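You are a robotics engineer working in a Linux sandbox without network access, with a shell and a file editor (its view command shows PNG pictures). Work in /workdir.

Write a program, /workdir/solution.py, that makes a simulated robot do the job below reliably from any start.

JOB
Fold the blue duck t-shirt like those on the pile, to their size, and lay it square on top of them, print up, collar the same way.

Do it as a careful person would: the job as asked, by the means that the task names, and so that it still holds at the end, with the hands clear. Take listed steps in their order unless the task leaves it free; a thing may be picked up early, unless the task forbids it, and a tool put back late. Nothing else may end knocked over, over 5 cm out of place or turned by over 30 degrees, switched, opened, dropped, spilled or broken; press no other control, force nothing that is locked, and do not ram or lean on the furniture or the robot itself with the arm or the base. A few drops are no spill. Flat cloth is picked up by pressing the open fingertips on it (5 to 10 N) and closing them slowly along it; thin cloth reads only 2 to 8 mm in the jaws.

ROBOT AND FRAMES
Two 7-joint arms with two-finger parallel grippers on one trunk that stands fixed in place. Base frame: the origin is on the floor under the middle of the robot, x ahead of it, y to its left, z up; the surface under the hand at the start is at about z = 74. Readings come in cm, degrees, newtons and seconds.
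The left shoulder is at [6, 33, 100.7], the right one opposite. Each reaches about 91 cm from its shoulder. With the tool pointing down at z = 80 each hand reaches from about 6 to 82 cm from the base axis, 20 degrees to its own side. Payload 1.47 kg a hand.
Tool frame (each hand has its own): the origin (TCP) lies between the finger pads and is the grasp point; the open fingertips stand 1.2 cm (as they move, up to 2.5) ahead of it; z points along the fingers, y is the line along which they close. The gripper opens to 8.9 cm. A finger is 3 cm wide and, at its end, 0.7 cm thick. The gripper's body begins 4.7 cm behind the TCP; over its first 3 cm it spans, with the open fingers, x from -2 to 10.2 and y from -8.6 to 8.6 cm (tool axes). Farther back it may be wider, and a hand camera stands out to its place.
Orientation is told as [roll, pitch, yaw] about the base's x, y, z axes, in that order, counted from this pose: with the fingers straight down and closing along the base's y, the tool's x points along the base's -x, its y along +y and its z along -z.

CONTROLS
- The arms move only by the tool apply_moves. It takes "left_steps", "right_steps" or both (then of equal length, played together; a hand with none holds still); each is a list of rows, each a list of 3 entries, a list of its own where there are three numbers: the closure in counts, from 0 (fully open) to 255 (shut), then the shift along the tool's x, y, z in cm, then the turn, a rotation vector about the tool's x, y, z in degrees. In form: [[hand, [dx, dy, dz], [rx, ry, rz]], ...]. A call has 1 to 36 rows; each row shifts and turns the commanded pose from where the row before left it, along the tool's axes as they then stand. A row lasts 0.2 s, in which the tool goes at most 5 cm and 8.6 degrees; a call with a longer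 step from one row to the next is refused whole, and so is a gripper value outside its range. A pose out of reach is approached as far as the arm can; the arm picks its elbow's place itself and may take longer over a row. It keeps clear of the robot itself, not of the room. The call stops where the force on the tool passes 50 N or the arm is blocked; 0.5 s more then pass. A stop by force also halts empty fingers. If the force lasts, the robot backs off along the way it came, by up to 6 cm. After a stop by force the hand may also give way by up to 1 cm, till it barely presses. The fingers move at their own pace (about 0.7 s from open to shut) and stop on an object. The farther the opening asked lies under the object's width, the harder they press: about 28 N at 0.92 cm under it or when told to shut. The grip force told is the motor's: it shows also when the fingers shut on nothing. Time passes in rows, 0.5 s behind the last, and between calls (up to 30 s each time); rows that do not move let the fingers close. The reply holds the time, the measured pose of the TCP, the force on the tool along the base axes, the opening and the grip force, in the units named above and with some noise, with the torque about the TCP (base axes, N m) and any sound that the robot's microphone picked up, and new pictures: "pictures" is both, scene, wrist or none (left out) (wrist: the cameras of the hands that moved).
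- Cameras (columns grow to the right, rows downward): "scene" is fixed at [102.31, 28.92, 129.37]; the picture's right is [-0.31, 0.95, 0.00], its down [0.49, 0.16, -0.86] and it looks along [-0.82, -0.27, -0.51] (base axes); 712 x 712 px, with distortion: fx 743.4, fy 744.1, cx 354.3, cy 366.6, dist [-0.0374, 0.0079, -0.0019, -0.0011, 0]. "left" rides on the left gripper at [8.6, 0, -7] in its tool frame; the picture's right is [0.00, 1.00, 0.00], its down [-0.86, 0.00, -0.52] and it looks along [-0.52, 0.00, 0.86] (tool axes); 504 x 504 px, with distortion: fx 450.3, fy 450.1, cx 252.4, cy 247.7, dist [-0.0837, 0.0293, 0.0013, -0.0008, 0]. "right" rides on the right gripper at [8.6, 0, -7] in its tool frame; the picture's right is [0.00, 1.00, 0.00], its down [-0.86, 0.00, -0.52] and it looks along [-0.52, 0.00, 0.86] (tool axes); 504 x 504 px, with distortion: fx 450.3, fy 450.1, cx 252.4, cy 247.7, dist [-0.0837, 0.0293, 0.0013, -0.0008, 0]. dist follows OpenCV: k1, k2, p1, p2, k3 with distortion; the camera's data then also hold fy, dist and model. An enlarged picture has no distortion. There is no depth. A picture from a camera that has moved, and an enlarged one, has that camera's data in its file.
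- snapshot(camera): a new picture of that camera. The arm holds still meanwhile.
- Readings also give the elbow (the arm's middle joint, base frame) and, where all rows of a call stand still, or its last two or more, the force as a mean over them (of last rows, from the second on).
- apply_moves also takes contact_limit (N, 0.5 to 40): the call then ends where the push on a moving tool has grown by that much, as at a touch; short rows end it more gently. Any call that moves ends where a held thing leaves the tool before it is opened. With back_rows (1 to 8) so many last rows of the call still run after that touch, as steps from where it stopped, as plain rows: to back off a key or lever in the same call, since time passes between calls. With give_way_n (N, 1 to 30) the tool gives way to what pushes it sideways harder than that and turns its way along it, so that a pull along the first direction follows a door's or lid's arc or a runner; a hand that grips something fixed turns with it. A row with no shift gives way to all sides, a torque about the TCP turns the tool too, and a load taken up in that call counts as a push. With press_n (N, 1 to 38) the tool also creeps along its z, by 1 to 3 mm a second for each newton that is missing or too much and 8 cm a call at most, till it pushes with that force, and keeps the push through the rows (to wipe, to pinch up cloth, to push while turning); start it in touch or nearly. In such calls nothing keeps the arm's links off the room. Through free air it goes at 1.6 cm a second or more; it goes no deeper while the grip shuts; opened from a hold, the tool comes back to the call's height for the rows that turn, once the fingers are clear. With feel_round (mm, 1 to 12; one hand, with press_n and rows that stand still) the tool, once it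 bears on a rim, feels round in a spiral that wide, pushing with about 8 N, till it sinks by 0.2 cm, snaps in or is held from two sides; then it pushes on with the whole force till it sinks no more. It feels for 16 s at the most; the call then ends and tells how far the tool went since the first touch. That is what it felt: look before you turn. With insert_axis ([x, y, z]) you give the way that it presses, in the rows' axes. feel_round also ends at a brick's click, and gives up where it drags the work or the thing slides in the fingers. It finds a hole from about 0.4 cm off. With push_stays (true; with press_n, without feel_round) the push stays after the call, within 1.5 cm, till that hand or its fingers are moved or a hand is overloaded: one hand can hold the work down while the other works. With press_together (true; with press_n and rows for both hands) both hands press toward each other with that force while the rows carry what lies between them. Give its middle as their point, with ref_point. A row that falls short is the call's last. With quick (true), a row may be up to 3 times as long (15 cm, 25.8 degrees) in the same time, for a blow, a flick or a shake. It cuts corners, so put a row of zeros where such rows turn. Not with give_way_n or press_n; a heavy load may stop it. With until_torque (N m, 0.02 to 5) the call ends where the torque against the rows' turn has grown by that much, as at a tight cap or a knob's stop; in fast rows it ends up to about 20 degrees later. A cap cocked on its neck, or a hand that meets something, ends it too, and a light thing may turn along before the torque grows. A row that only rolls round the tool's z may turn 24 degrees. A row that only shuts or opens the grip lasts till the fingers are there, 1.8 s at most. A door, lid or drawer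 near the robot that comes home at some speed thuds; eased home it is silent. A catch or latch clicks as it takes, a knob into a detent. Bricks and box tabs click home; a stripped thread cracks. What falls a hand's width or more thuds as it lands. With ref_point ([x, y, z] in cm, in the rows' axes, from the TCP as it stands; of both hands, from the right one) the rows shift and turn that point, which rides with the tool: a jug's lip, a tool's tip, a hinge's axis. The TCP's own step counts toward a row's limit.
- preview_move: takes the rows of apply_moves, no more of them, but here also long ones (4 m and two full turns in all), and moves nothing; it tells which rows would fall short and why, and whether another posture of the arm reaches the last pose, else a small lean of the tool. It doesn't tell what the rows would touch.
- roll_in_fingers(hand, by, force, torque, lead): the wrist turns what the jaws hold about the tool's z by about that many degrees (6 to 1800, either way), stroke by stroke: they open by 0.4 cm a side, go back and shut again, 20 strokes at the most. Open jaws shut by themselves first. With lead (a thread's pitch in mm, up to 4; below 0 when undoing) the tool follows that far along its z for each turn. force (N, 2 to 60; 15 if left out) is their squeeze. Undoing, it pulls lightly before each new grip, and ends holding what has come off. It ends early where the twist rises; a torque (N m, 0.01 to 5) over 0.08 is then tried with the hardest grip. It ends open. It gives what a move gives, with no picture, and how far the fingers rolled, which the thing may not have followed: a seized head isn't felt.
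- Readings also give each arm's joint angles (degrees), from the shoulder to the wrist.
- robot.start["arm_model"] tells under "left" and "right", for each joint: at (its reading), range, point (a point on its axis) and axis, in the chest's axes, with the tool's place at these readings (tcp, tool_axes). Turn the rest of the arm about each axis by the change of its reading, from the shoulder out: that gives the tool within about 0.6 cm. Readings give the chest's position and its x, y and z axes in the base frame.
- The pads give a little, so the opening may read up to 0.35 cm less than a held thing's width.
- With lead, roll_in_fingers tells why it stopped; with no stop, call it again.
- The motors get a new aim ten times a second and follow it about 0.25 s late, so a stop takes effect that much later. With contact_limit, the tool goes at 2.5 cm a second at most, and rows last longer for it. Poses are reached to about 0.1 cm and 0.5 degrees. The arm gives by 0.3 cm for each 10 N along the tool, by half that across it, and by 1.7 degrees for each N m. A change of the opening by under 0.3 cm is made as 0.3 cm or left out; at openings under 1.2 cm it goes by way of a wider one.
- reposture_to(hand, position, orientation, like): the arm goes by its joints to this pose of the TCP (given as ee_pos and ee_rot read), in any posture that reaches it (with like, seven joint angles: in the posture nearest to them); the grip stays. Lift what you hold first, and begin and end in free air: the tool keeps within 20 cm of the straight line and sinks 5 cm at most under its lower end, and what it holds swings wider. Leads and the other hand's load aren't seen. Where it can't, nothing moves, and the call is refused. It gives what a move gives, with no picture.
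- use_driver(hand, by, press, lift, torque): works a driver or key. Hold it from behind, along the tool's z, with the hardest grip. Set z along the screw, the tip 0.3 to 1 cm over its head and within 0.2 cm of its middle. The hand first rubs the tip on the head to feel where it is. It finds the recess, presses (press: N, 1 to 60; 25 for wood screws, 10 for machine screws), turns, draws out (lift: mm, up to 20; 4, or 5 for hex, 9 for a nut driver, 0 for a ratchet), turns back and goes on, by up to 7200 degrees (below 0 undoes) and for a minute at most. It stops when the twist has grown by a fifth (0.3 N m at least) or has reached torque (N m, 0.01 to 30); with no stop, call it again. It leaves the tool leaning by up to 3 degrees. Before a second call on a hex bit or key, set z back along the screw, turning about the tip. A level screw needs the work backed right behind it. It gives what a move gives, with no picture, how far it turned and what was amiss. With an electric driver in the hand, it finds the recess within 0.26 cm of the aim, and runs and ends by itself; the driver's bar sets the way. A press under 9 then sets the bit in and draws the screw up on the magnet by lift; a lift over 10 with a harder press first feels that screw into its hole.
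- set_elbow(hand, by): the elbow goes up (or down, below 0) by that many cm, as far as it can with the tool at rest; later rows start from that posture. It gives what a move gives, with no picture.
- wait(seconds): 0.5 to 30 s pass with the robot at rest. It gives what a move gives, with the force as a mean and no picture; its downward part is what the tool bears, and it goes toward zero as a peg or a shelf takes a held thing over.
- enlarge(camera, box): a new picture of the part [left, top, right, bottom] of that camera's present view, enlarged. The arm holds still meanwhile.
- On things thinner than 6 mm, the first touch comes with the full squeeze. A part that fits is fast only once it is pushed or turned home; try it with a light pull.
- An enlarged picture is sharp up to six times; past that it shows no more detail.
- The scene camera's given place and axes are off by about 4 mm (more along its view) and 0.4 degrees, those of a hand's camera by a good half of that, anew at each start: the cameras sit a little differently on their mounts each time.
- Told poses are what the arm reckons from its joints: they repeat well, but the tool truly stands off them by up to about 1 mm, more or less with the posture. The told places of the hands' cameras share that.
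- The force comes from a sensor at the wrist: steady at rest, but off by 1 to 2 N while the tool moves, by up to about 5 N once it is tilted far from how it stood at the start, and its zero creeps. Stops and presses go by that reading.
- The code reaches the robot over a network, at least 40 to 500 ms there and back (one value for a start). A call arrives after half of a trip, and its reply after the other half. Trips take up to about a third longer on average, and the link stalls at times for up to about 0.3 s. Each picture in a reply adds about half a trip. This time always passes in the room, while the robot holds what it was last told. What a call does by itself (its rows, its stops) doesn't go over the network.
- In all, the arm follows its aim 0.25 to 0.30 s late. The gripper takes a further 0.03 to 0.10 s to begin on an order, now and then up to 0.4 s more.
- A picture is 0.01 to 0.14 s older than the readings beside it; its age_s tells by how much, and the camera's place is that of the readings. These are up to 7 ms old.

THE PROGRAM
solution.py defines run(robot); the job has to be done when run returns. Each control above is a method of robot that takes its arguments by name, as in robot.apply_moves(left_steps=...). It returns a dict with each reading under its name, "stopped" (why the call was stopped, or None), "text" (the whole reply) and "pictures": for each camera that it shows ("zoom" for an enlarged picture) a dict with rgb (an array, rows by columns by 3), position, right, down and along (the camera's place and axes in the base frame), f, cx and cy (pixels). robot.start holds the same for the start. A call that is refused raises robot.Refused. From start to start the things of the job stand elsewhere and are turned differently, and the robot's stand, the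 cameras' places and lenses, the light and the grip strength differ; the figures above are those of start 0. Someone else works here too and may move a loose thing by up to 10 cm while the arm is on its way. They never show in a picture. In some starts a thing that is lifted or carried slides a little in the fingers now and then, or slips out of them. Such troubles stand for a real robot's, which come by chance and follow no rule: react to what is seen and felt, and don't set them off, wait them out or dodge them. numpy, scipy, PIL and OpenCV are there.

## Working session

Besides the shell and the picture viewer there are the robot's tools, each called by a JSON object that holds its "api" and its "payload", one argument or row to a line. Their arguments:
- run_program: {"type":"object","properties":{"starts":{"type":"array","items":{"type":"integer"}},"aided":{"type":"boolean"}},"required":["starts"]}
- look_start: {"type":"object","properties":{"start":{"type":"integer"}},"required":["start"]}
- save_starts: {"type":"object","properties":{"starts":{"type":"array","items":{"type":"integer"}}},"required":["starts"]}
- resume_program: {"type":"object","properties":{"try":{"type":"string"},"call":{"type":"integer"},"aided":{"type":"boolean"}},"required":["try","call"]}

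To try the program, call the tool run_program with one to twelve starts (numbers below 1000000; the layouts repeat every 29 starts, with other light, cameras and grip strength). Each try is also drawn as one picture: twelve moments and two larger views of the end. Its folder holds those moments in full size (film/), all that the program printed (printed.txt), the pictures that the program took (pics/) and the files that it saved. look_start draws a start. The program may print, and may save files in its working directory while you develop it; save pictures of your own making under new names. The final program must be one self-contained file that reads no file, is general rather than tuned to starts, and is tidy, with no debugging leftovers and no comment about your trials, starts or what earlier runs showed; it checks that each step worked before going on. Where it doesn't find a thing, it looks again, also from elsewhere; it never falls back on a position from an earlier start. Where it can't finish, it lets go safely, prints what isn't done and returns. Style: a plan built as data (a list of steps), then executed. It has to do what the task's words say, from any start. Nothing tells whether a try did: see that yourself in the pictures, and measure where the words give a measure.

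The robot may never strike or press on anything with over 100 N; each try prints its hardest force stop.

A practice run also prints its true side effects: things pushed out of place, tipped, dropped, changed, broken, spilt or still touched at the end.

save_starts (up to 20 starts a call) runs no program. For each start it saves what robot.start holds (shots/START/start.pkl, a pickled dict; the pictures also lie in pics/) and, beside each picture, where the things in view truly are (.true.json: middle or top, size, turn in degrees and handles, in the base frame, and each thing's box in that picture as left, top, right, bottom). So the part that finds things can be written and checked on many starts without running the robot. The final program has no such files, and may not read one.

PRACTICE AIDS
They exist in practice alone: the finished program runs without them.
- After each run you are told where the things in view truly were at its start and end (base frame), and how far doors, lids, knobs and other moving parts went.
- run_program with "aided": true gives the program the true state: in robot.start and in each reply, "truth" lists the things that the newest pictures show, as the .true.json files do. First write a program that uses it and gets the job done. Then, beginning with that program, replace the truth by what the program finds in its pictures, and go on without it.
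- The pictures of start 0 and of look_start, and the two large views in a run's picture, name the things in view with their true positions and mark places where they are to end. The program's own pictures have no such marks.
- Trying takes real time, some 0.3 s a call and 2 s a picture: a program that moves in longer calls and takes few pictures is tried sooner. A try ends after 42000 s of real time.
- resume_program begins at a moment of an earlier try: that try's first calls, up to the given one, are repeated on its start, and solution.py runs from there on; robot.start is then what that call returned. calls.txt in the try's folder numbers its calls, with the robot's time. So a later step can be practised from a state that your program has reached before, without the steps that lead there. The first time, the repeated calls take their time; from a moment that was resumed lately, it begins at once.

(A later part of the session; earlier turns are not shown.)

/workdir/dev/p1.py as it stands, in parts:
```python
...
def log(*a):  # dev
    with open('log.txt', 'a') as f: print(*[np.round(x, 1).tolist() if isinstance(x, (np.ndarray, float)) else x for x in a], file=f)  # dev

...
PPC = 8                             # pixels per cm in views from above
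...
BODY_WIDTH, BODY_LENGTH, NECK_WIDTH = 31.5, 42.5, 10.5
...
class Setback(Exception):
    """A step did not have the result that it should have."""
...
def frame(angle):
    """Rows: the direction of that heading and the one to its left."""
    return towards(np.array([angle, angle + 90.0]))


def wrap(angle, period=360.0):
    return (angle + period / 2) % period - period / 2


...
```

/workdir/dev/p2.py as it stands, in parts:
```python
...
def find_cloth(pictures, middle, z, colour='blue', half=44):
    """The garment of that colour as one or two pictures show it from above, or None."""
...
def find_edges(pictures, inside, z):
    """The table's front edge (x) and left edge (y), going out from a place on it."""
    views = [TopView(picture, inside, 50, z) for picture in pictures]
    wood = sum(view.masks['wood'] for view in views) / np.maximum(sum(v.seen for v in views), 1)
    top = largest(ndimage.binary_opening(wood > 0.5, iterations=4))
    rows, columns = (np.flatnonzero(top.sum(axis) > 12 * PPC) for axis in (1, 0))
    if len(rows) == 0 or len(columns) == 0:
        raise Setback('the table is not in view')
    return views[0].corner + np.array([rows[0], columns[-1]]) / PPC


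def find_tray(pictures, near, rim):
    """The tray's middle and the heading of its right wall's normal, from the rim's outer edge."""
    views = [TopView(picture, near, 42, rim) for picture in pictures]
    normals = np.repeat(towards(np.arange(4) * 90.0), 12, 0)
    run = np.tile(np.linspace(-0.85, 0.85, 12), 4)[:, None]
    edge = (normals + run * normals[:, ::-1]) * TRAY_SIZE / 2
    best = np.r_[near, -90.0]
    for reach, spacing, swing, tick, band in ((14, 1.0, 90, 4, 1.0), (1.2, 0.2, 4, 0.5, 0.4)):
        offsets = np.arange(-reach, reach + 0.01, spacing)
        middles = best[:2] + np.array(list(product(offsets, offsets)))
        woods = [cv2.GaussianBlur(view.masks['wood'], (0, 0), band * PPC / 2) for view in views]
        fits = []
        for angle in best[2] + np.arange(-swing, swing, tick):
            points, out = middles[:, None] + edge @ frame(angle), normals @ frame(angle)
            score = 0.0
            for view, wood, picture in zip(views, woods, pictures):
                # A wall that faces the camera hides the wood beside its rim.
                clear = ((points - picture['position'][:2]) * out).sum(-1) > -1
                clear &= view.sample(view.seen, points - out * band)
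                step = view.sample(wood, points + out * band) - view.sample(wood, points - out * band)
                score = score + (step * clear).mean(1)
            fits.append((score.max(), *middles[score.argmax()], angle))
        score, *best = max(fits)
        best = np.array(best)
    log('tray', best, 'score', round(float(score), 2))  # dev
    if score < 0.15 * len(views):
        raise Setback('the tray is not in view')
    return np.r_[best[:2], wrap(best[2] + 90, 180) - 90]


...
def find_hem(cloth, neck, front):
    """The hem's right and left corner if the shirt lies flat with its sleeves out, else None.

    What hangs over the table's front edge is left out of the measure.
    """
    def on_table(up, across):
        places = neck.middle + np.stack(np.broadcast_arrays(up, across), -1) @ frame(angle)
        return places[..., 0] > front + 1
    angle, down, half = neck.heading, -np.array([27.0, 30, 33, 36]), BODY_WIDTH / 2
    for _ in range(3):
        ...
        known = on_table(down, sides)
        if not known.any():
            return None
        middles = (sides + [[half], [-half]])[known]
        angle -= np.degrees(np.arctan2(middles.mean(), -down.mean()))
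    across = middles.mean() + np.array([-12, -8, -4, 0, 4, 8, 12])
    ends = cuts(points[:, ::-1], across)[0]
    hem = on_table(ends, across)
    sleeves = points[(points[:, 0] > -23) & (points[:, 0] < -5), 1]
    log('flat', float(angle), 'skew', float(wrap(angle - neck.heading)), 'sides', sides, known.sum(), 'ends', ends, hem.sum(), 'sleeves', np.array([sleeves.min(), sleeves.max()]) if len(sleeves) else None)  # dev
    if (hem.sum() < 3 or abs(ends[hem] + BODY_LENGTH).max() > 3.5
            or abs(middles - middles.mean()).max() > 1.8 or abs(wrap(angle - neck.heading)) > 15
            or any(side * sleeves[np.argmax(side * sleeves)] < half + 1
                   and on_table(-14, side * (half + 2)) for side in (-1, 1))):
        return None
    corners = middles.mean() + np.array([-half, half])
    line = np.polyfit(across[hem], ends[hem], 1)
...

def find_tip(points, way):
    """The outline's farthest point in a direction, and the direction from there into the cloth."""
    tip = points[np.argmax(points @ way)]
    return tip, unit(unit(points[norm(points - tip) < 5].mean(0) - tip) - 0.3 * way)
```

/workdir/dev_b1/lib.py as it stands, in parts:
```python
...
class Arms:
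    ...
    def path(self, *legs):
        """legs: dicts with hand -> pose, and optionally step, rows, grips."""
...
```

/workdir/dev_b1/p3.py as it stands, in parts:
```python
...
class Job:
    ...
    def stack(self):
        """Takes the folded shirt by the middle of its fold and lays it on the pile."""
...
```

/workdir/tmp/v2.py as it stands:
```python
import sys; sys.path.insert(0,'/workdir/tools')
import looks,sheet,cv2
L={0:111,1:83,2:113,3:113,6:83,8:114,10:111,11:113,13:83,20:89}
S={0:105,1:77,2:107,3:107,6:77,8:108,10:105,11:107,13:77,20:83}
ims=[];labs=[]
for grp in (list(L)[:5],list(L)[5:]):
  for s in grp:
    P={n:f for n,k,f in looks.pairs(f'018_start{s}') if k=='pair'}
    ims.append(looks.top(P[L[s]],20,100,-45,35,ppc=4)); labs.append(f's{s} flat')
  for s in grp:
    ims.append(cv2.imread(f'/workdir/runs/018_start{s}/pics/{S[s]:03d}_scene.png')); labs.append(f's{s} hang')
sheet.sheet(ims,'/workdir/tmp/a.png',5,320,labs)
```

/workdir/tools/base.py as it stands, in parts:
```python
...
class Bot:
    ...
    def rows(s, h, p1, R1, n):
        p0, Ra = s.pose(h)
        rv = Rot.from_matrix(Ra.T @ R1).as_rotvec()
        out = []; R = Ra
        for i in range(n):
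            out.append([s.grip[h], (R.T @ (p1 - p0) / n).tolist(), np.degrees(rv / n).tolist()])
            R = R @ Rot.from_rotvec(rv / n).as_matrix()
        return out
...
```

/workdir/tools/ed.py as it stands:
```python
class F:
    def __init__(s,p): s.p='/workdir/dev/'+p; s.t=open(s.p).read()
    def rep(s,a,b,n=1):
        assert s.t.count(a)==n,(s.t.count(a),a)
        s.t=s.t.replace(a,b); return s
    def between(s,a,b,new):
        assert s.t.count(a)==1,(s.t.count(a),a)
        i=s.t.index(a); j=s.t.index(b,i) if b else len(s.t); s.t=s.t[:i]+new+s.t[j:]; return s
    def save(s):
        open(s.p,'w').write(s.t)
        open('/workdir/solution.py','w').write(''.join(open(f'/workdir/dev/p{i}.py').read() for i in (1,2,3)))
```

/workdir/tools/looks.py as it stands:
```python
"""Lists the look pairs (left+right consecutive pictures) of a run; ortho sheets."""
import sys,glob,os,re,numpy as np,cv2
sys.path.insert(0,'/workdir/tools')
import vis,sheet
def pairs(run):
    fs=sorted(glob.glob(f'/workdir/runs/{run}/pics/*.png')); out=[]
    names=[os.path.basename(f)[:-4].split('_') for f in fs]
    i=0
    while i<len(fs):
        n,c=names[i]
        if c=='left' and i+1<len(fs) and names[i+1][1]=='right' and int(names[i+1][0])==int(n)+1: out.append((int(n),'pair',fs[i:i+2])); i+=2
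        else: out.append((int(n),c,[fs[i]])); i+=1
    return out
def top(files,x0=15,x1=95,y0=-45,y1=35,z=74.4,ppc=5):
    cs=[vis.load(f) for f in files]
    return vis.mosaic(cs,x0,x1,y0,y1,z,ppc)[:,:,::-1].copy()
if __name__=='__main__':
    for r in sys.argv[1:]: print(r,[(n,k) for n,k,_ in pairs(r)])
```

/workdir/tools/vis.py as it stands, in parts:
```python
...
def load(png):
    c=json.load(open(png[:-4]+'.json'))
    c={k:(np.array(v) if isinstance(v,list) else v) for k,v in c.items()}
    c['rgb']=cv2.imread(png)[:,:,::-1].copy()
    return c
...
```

View /workdir/tmp/diag_sheet.png

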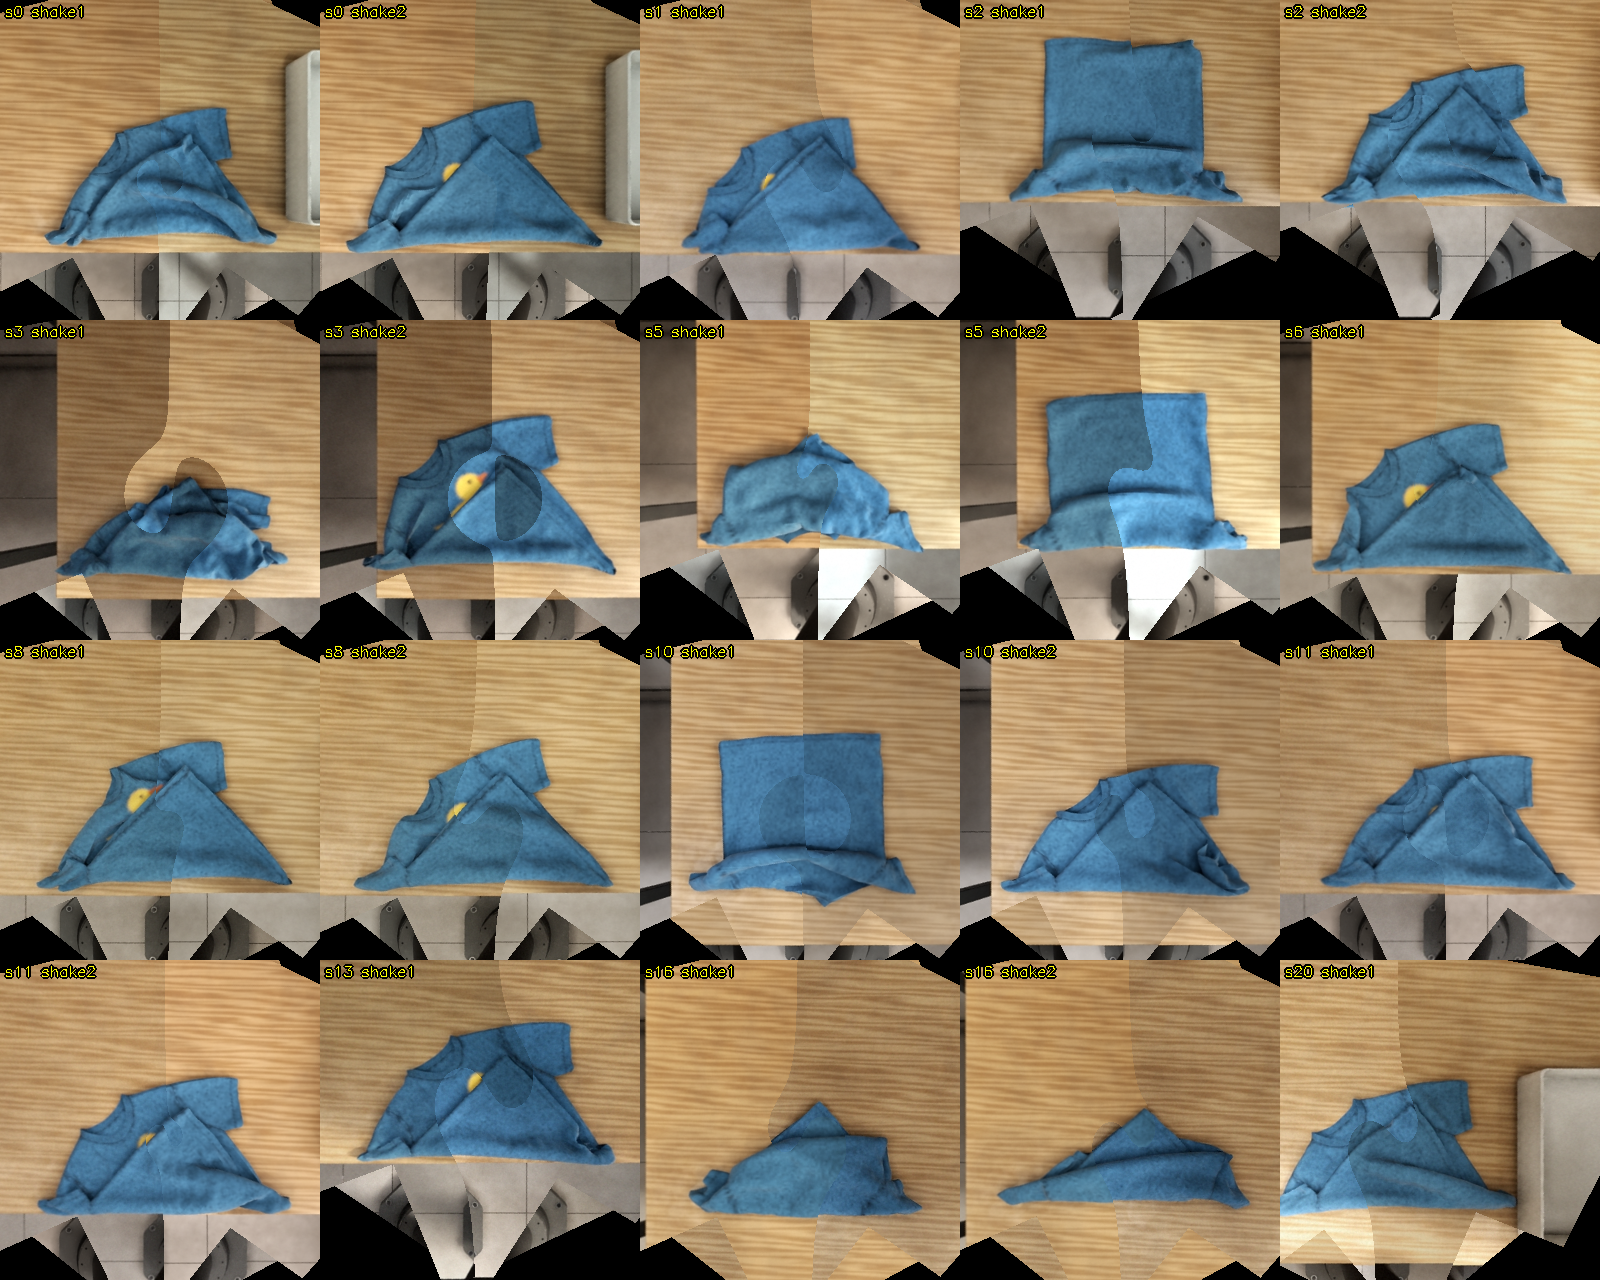

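View /workdir/tmp/stack_sheet.png

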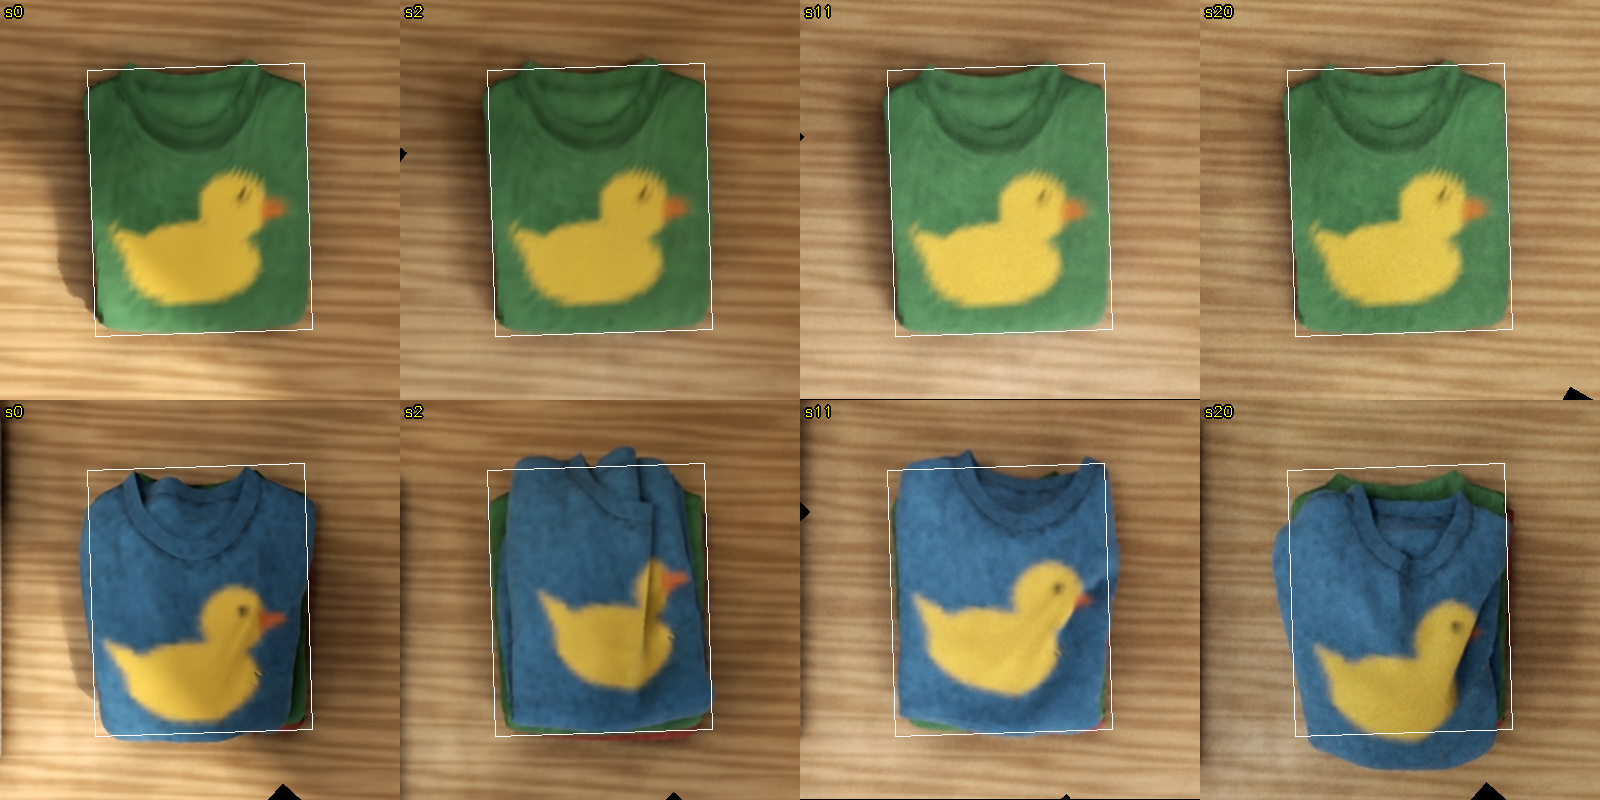

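```bash
cd /workdir; cat tmp/v3.py; python tmp/v2.py && cp tmp/a.png tmp/flat_sheet.png; python tmp/v3.py && cp tmp/a.png tmp/strip_sheet.png; ls runs/018_start0; grep -h -E '^(flat|box|stacked)' runs/018_start{1,8}/log.txt | cut -c1-250; for s in 0 2 3 6 10 11 13 20; do echo s$s; grep -h -E '^(box|stacked)' runs/018_start$s/log.txt | cut -c1-200; done
```

```text
import sys; sys.path.insert(0,'/workdir/tools')
import looks,sheet,cv2,vis,numpy as np
L={0:(124,57.5,1),2:(126,58,2.6),3:(126,57.8,-4.6),6:(97,56.4,3.8),10:(124,58,-1),11:(126,56.8,3.5),13:(97,58.2,.3),20:(103,48.4,12.6)}
K={0:(136,55.8,6.7),3:(138,52,4),10:(136,57,7),11:(138,54.4,9),13:(111,56,6),20:(117,58,7.6)}
ims=[];labs=[]
for s,(n,x,y) in L.items():
    P={n:f for n,k,f in looks.pairs(f'018_start{s}') if k=='pair'}
    ims.append(looks.top(P[n][:1],x-25,x+25,y-25,y+25,z=74.8,ppc=8)); labs.append(f's{s} strip')
for s,(n,x,y) in K.items():
    P={n:f for n,k,f in looks.pairs(f'018_start{s}') if k=='pair'}
    ims.append(looks.top(P[n][1:],x-16,x+16,y-16,y+16,z=75.4,ppc=12.5)); labs.append(f's{s} packet')
for s,n in ((0,131),(20,111)):
    ims.append(cv2.imread(f'/workdir/runs/018_start{s}/pics/{n:03d}_scene.png')); labs.append(f's{s} hang half')
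sheet.sheet(ims,'/workdir/tmp/a.png',4,400,labs)
calls.txt
film
film.png
log.txt
pics
printed.txt
solution.py
flat 43.7 skew -3.7 sides [[-15.3, -14.9, -14.5, -14.2], [14.7, 15.2, 15.0, 14.3]] 8 ends [-42.6, -42.1, -41.4, -40.4, -39.3, -38.2, -36.7] 7 sleeves [-18.0, 16.3]
flat 43.8 skew -3.4 sides [[-15.3, -14.9, -14.5, -14.3], [14.7, 15.2, 15.1, 14.3]] 8 ends [-42.6, -42.1, -41.4, -40.4, -39.4, -38.2, -36.8] 7 sleeves [-18.0, 16.4]
flat 43.6 skew -3.5 sides [[-15.3, -15.0, -14.5, -14.3], [14.7, 15.2, 15.1, 14.3]] 8 ends [-42.6, -42.1, -41.4, -40.4, -39.4, -38.3, -36.8] 7 sleeves [-18.0, 16.4]
flat 43.3 skew -9.0 sides [[-14.3, -14.0, -13.6, -13.2], [13.5, 15.3, 14.8, 11.9]] 8 ends [-41.5, -41.1, -40.7, -40.1, -39.3, -37.9, -35.8] 7 sleeves [-18.7, 16.9]
flat 43.4 skew -9.0 sides [[-14.3, -14.1, -13.7, -13.2], [13.6, 15.4, 14.9, 11.9]] 8 ends [-41.6, -41.2, -40.7, -40.0, -39.4, -38.0, -35.9] 7 sleeves [-18.7, 16.9]
flat 43.5 skew -9.0 sides [[-14.3, -14.0, -13.6, -13.2], [13.5, 15.3, 14.8, 11.8]] 8 ends [-41.5, -41.2, -40.7, -40.0, -39.3, -37.9, -35.9] 7 sleeves [-18.8, 16.9]
s0
box [57.5, 1.0] 84.0 42.5 15.5 bulge 1.3 fill 1.0 notch 0.2 [21.2, 0.4] duck [7.3, -0.6]
box [55.8, 6.7] 84.1 21.8 18.1 bulge 1.4 fill 0.9 notch 0.2 [10.9, 0.3] duck [-3.9, -0.5]
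box [53.6, -73.0] -0.8 21.6 17.3 bulge 0.9 fill 0.9 notch 1.6 [10.7, 0.3] duck [-4.7, 0.6]
stacked False [-0.4, 0.5] -2.4
s2
box [58.2, 2.6] 84.9 42.3 15.7 bulge 1.8 fill 1.0 notch 0.4 [21.0, 0.3] duck [7.0, -1.2]
box [58.2, 2.6] 84.9 42.3 15.7 bulge 1.8 fill 1.0 notch 0.4 [21.0, 0.3] duck [7.0, -1.2]
box [64.6, -83.9] 4.1 22.2 15.8 bulge 0.6 fill 0.9 notch 8.8 [10.9, 1.2] duck [-4.3, -0.8]
stacked True [0.9, -0.0] 2.2
s3
box [57.8, -4.6] 85.7 43.3 16.4 bulge 0.8 fill 1.0 notch 0.3 [21.8, 0.6] duck [7.2, -0.3]
box [52.1, 4.1] 87.9 22.1 18.7 bulge 1.0 fill 1.0 notch 0.1 [11.1, -0.8] duck [-2.7, -0.6]
box [52.1, 4.1] 87.9 22.1 18.7 bulge 1.0 fill 1.0 notch 0.1 [11.1, -0.8] duck [-2.7, -0.6]
s6
box [56.4, 3.8] 85.5 42.3 16.2 bulge 0.3 fill 1.0 notch 13.2 [15.1, 8.3] duck [8.2, -1.3]
s10
box [58.0, -0.9] 84.7 43.1 16.4 bulge 1.1 fill 1.0 notch 0.4 [21.7, -0.6] duck [7.1, -1.0]
box [56.9, 7.0] 83.7 22.1 17.9 bulge 1.1 fill 1.0 notch 0.0 [11.1, -0.6] duck [-0.7, -1.2]
box [56.9, 7.0] 83.7 22.1 17.9 bulge 1.1 fill 1.0 notch 0.0 [11.1, -0.6] duck [-0.7, -1.2]
s11
box [56.8, 3.5] 85.6 42.8 16.2 bulge 0.7 fill 1.0 notch 0.7 [21.2, -0.2] duck [7.4, -0.2]
box [54.4, 9.2] 86.9 22.7 17.5 bulge 0.4 fill 0.9 notch 0.4 [11.4, -1.3] duck [-3.5, -0.7]
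box [54.6, -83.9] -0.8 22.1 16.9 bulge 0.6 fill 1.0 notch 0.3 [11.1, -1.7] duck [-3.3, -0.3]
stacked True [0.6, -0.5] -2.4
s13
box [58.2, 0.3] 85.1 43.6 16.0 bulge 0.6 fill 1.0 notch 0.1 [21.8, 0.5] duck [7.5, -0.1]
box [56.0, 6.0] 83.4 22.5 18.1 bulge 0.6 fill 0.9 notch 0.1 [11.1, -0.4] duck [-1.8, -2.6]
box [56.0, 6.0] 83.4 22.5 18.1 bulge 0.6 fill 0.9 notch 0.1 [11.1, -0.4] duck [-1.8, -2.6]
s20
box [48.4, 12.6] 38.7 42.4 16.2 bulge 0.6 fill 1.0 notch 1.1 [21.1, -0.1] duck [7.2, -0.1]
box [58.2, 7.6] 10.6 23.1 17.6 bulge 0.6 fill 0.9 notch 2.2 [11.0, 0.0] duck [-4.2, -0.3]
box [41.7, -62.6] 0.9 22.5 17.2 bulge 0.9 fill 0.9 notch 2.8 [11.0, -1.6] duck [-4.3, -0.4]
stacked False [-2.1, 0.6] -1.1
```

View /workdir/tmp/strip_sheet.png

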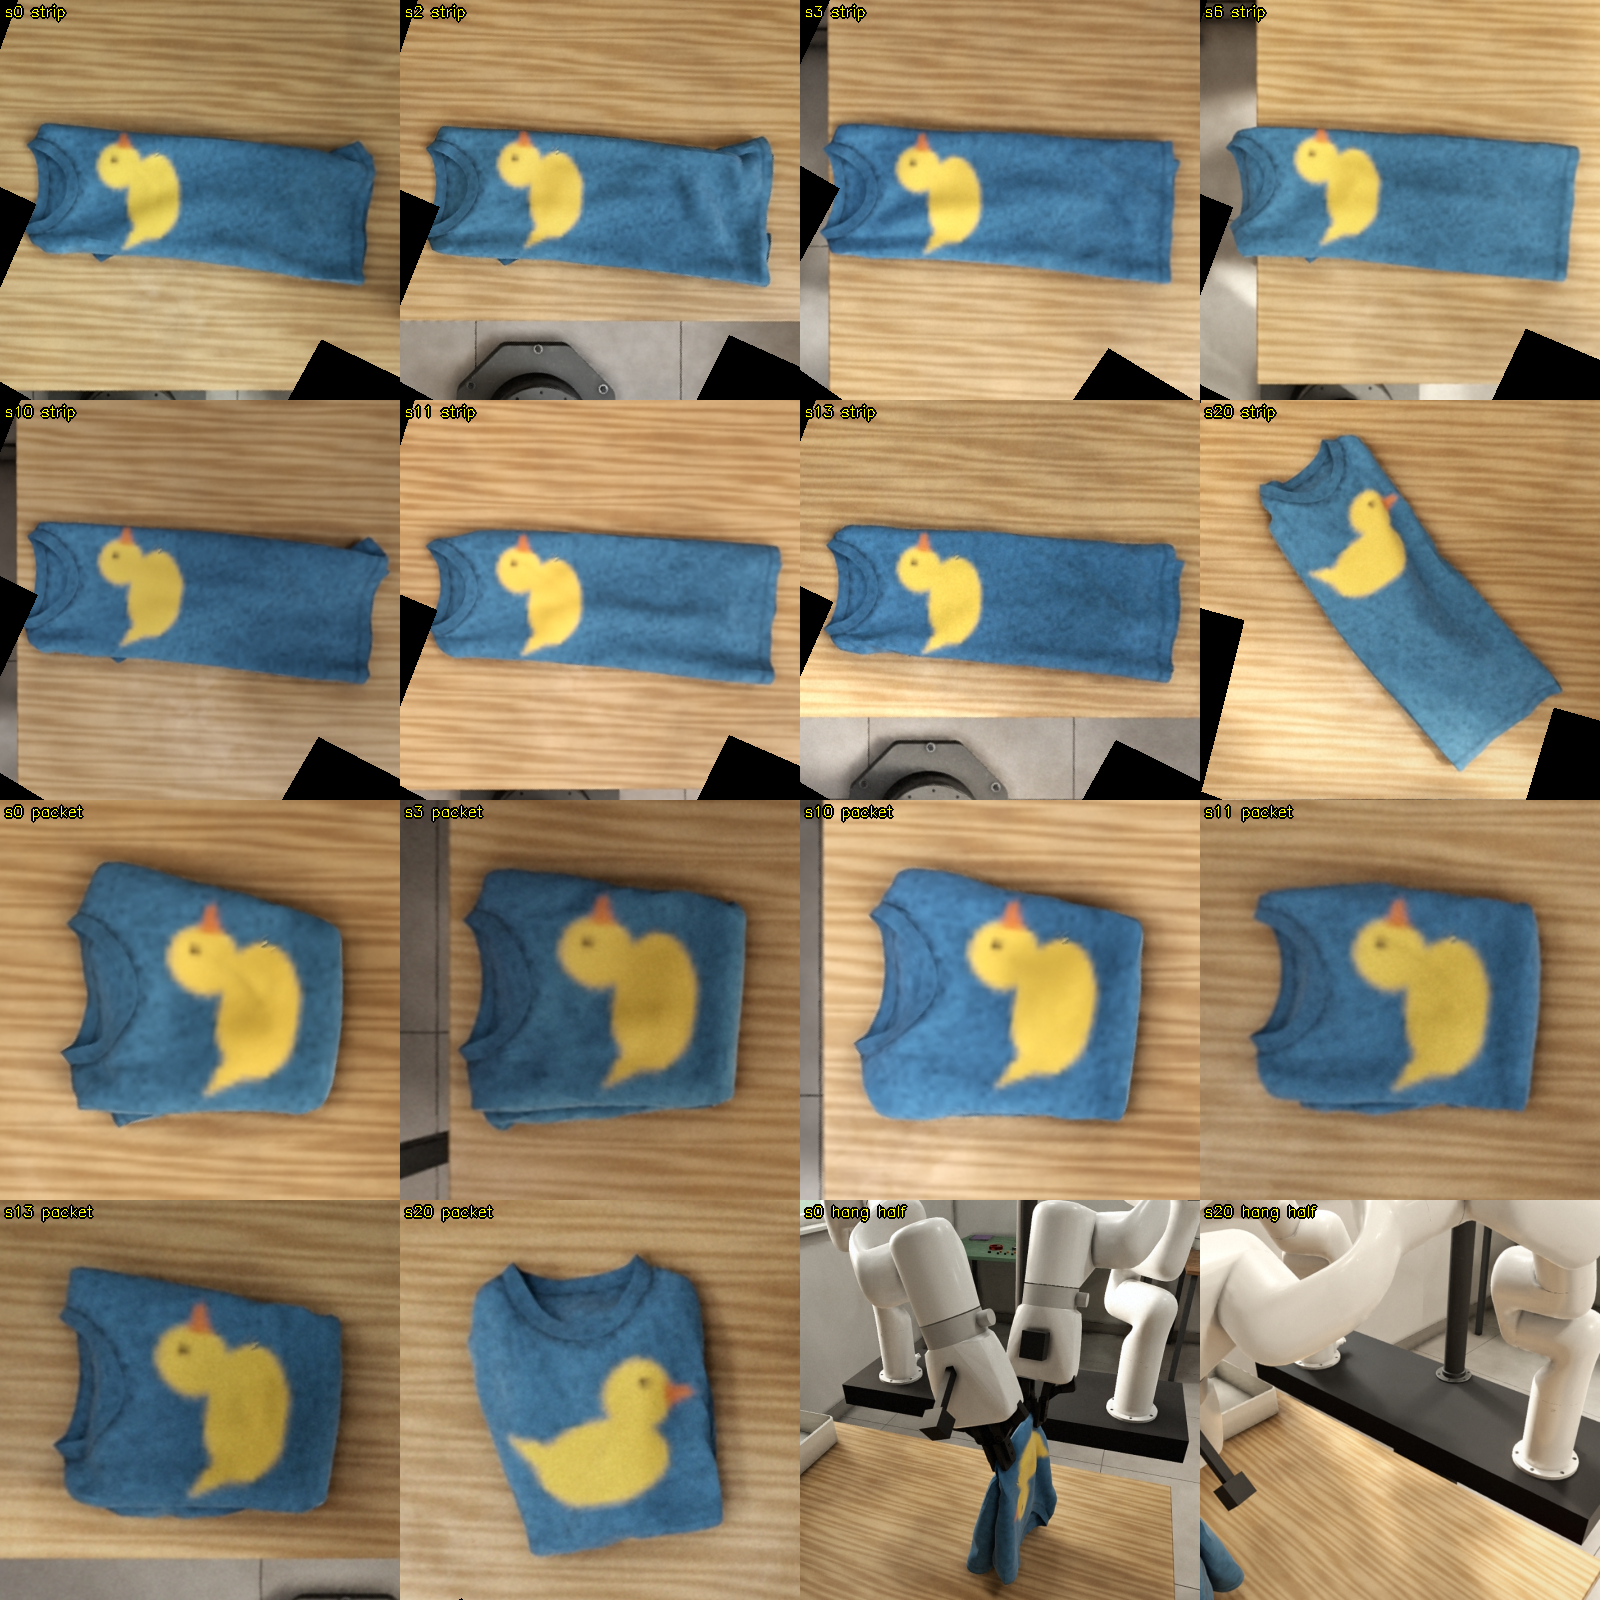

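```bash
cd /workdir; cat > tmp/ed1.py <<'EOF'
import sys; sys.path.insert(0,'/workdir/tools')
from ed import F
f=F('p2.py')
f.between("    rows, columns = (np.flatnonzero(top.sum(axis)","def find_tray",'''    rows, columns = (top.sum(axis) > 25 * PPC for axis in (1, 0))
    if not (rows.any() and columns.any()):
        raise Setback('the table is not in view')
    front = np.median(top.argmax(0)[columns])
    left = len(top) - 1 - np.median(top[:, ::-1].argmax(1)[rows])
    return views[0].corner + np.array([front, left]) / PPC


''')
f.rep("if the shirt lies flat with its sleeves out, else None.","if the shirt's body lies flat, else None.")
f.between("    sleeves = points[(points[:, 0] > -23)","def find_tip",'''    log('flat', float(angle), 'skew', float(wrap(angle - neck.heading)), 'sides', sides, known.sum(), 'ends', ends, hem.sum())  # dev
    if hem.sum() < 3:
        return None
    line = np.polyfit(across[hem], ends[hem], 1)
    if (abs(np.polyval(line, across) - ends)[hem].max() > 1.5 or abs(line[0]) > 0.3
            or abs(ends[hem].min() + BODY_LENGTH) > 3 or abs(middles - middles.mean()).max() > 1.8
            or abs(wrap(angle - neck.heading)) > 15):
        return None
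    corners = middles.mean() + np.array([-half, half])
    return neck.middle + np.stack([np.polyval(line, corners), corners], 1) @ frame(angle)


''')
f.save()
EOF
python tmp/ed1.py; cat > tmp/g2.py <<'EOF'
import sys,re,glob; sys.path[:0]=['/workdir/tools','/workdir']
import looks,vis,numpy as np,solution as S
S.log=lambda *a:None
T={0:(33,43),1:(33,32),2:(43,32),3:(28,17),4:(28,27),5:(38,17),6:(33,22),7:(23,42),8:(33,32),9:(33,37),10:(23,22),11:(33,32),12:(23,32),13:(43,32),16:(18,27),20:(23,52)}
for d in sorted(glob.glob('/workdir/runs/01[078]_*')):
    run=d.split('/')[-1]; s=int(run.split('start')[1])
    P=[(n,f) for n,k,f in looks.pairs(run) if k=='pair' and n>2]
    try:
        t=open(d+'/log.txt').read(); x,y,_=eval(re.search(r'tray (\[.*?\])',t).group(1))
    except Exception as e: print(run,'no log'); continue
    pics=[vis.load(f) for f in P[0][1]]
    print(run,np.round(S.find_edges(pics,np.array([x,y]),74),1),T.get(s))
EOF
python tmp/g2.py
cat > tmp/c1.py <<'EOF'
import sys,re,glob; sys.path[:0]=['/workdir/tools','/workdir']
import looks,vis,numpy as np,solution as S
S.log=lambda *a:None
for s in (0,1,2,3,5,6,8,10,11,13,16,20):
    run=f'018_start{s}'; out=[]
    for n,k,f in looks.pairs(run):
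        if k!='pair' or n<60: continue
        c=S.find_cloth([vis.load(x) for x in f],np.array([55.,0]),74.5)
        if c: out.append(f'{n}:{c.area:.0f}/{len(c.duck)/64:.1f}')
    g=S.find_cloth([vis.load(f'/workdir/runs/{run}/pics/010_right.png')],np.array([52.,-80]),77.7,'green')
    print(s,'green',round(len(g.duck)/64),' '.join(out))
EOF
python tmp/c1.py
```

```text
010_start0 no log
010_start1 no log
010_start20 no log
010_start3 no log
010_start5 no log
010_start7 no log
017_start0 [33.4 42.7] (33, 43)
017_start16 [18.  27.4] (18, 27)
017_start2 [43.4 32.1] (43, 32)
017_start20 [23.2 47.9] (23, 52)
017_start3 [28.  17.2] (28, 17)
017_start5 [38.3 17.1] (38, 17)
018_start0 [33.4 42.7] (33, 43)
018_start1 [33.  32.2] (33, 32)
018_start10 [22.8 22.1] (23, 22)
018_start11 [33.2 32.4] (33, 32)
018_start13 [43.3 32. ] (43, 32)
018_start16 [18.  27.4] (18, 27)
018_start2 [43.4 32.1] (43, 32)
018_start20 [23.2 48. ] (23, 52)
018_start3 [28.  17.2] (28, 17)
018_start5 [38.3 17.1] (38, 17)
018_start6 [33.1 22. ] (33, 22)
018_start8 [33.1 32.4] (33, 32)
0 green 79 68:714/0.0 73:715/0.0 98:865/3.5 111:1309/63.1 124:658/64.0 136:382/60.9
1 green 81 69:780/1.9 83:1140/61.9 90:1142/61.9 97:1141/62.0
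2 green 81 70:1010/0.0 76:1014/0.0 100:807/0.0 113:1340/64.7 126:674/67.7
3 green 82 70:564/0.0 75:566/0.0 99:914/14.8 113:1344/68.1 126:705/69.7 138:403/69.6
5 green 81 70:555/0.0 76:560/0.0 101:1010/0.0
6 green 82 69:858/8.2 83:1288/67.3 97:670/69.9 102:664/70.0
8 green 81 71:796/8.1 77:801/8.1 101:810/1.0 114:1119/57.3 121:1120/58.0 128:1120/57.9
10 green 78 67:1031/0.0 73:1035/0.0 98:820/0.0 111:1347/66.8 124:701/68.8 136:396/68.9
11 green 78 69:813/0.0 75:816/0.0 100:852/0.4 113:1337/63.0 126:682/69.6 138:385/62.7
13 green 78 69:889/4.4 83:1370/67.9 97:688/67.3 111:389/63.6 116:388/64.4
16 green 82 68:580/0.0 73:581/0.0 97:488/0.0
20 green 78 75:784/0.0 89:1340/67.5 103:672/62.5 117:386/65.1
```

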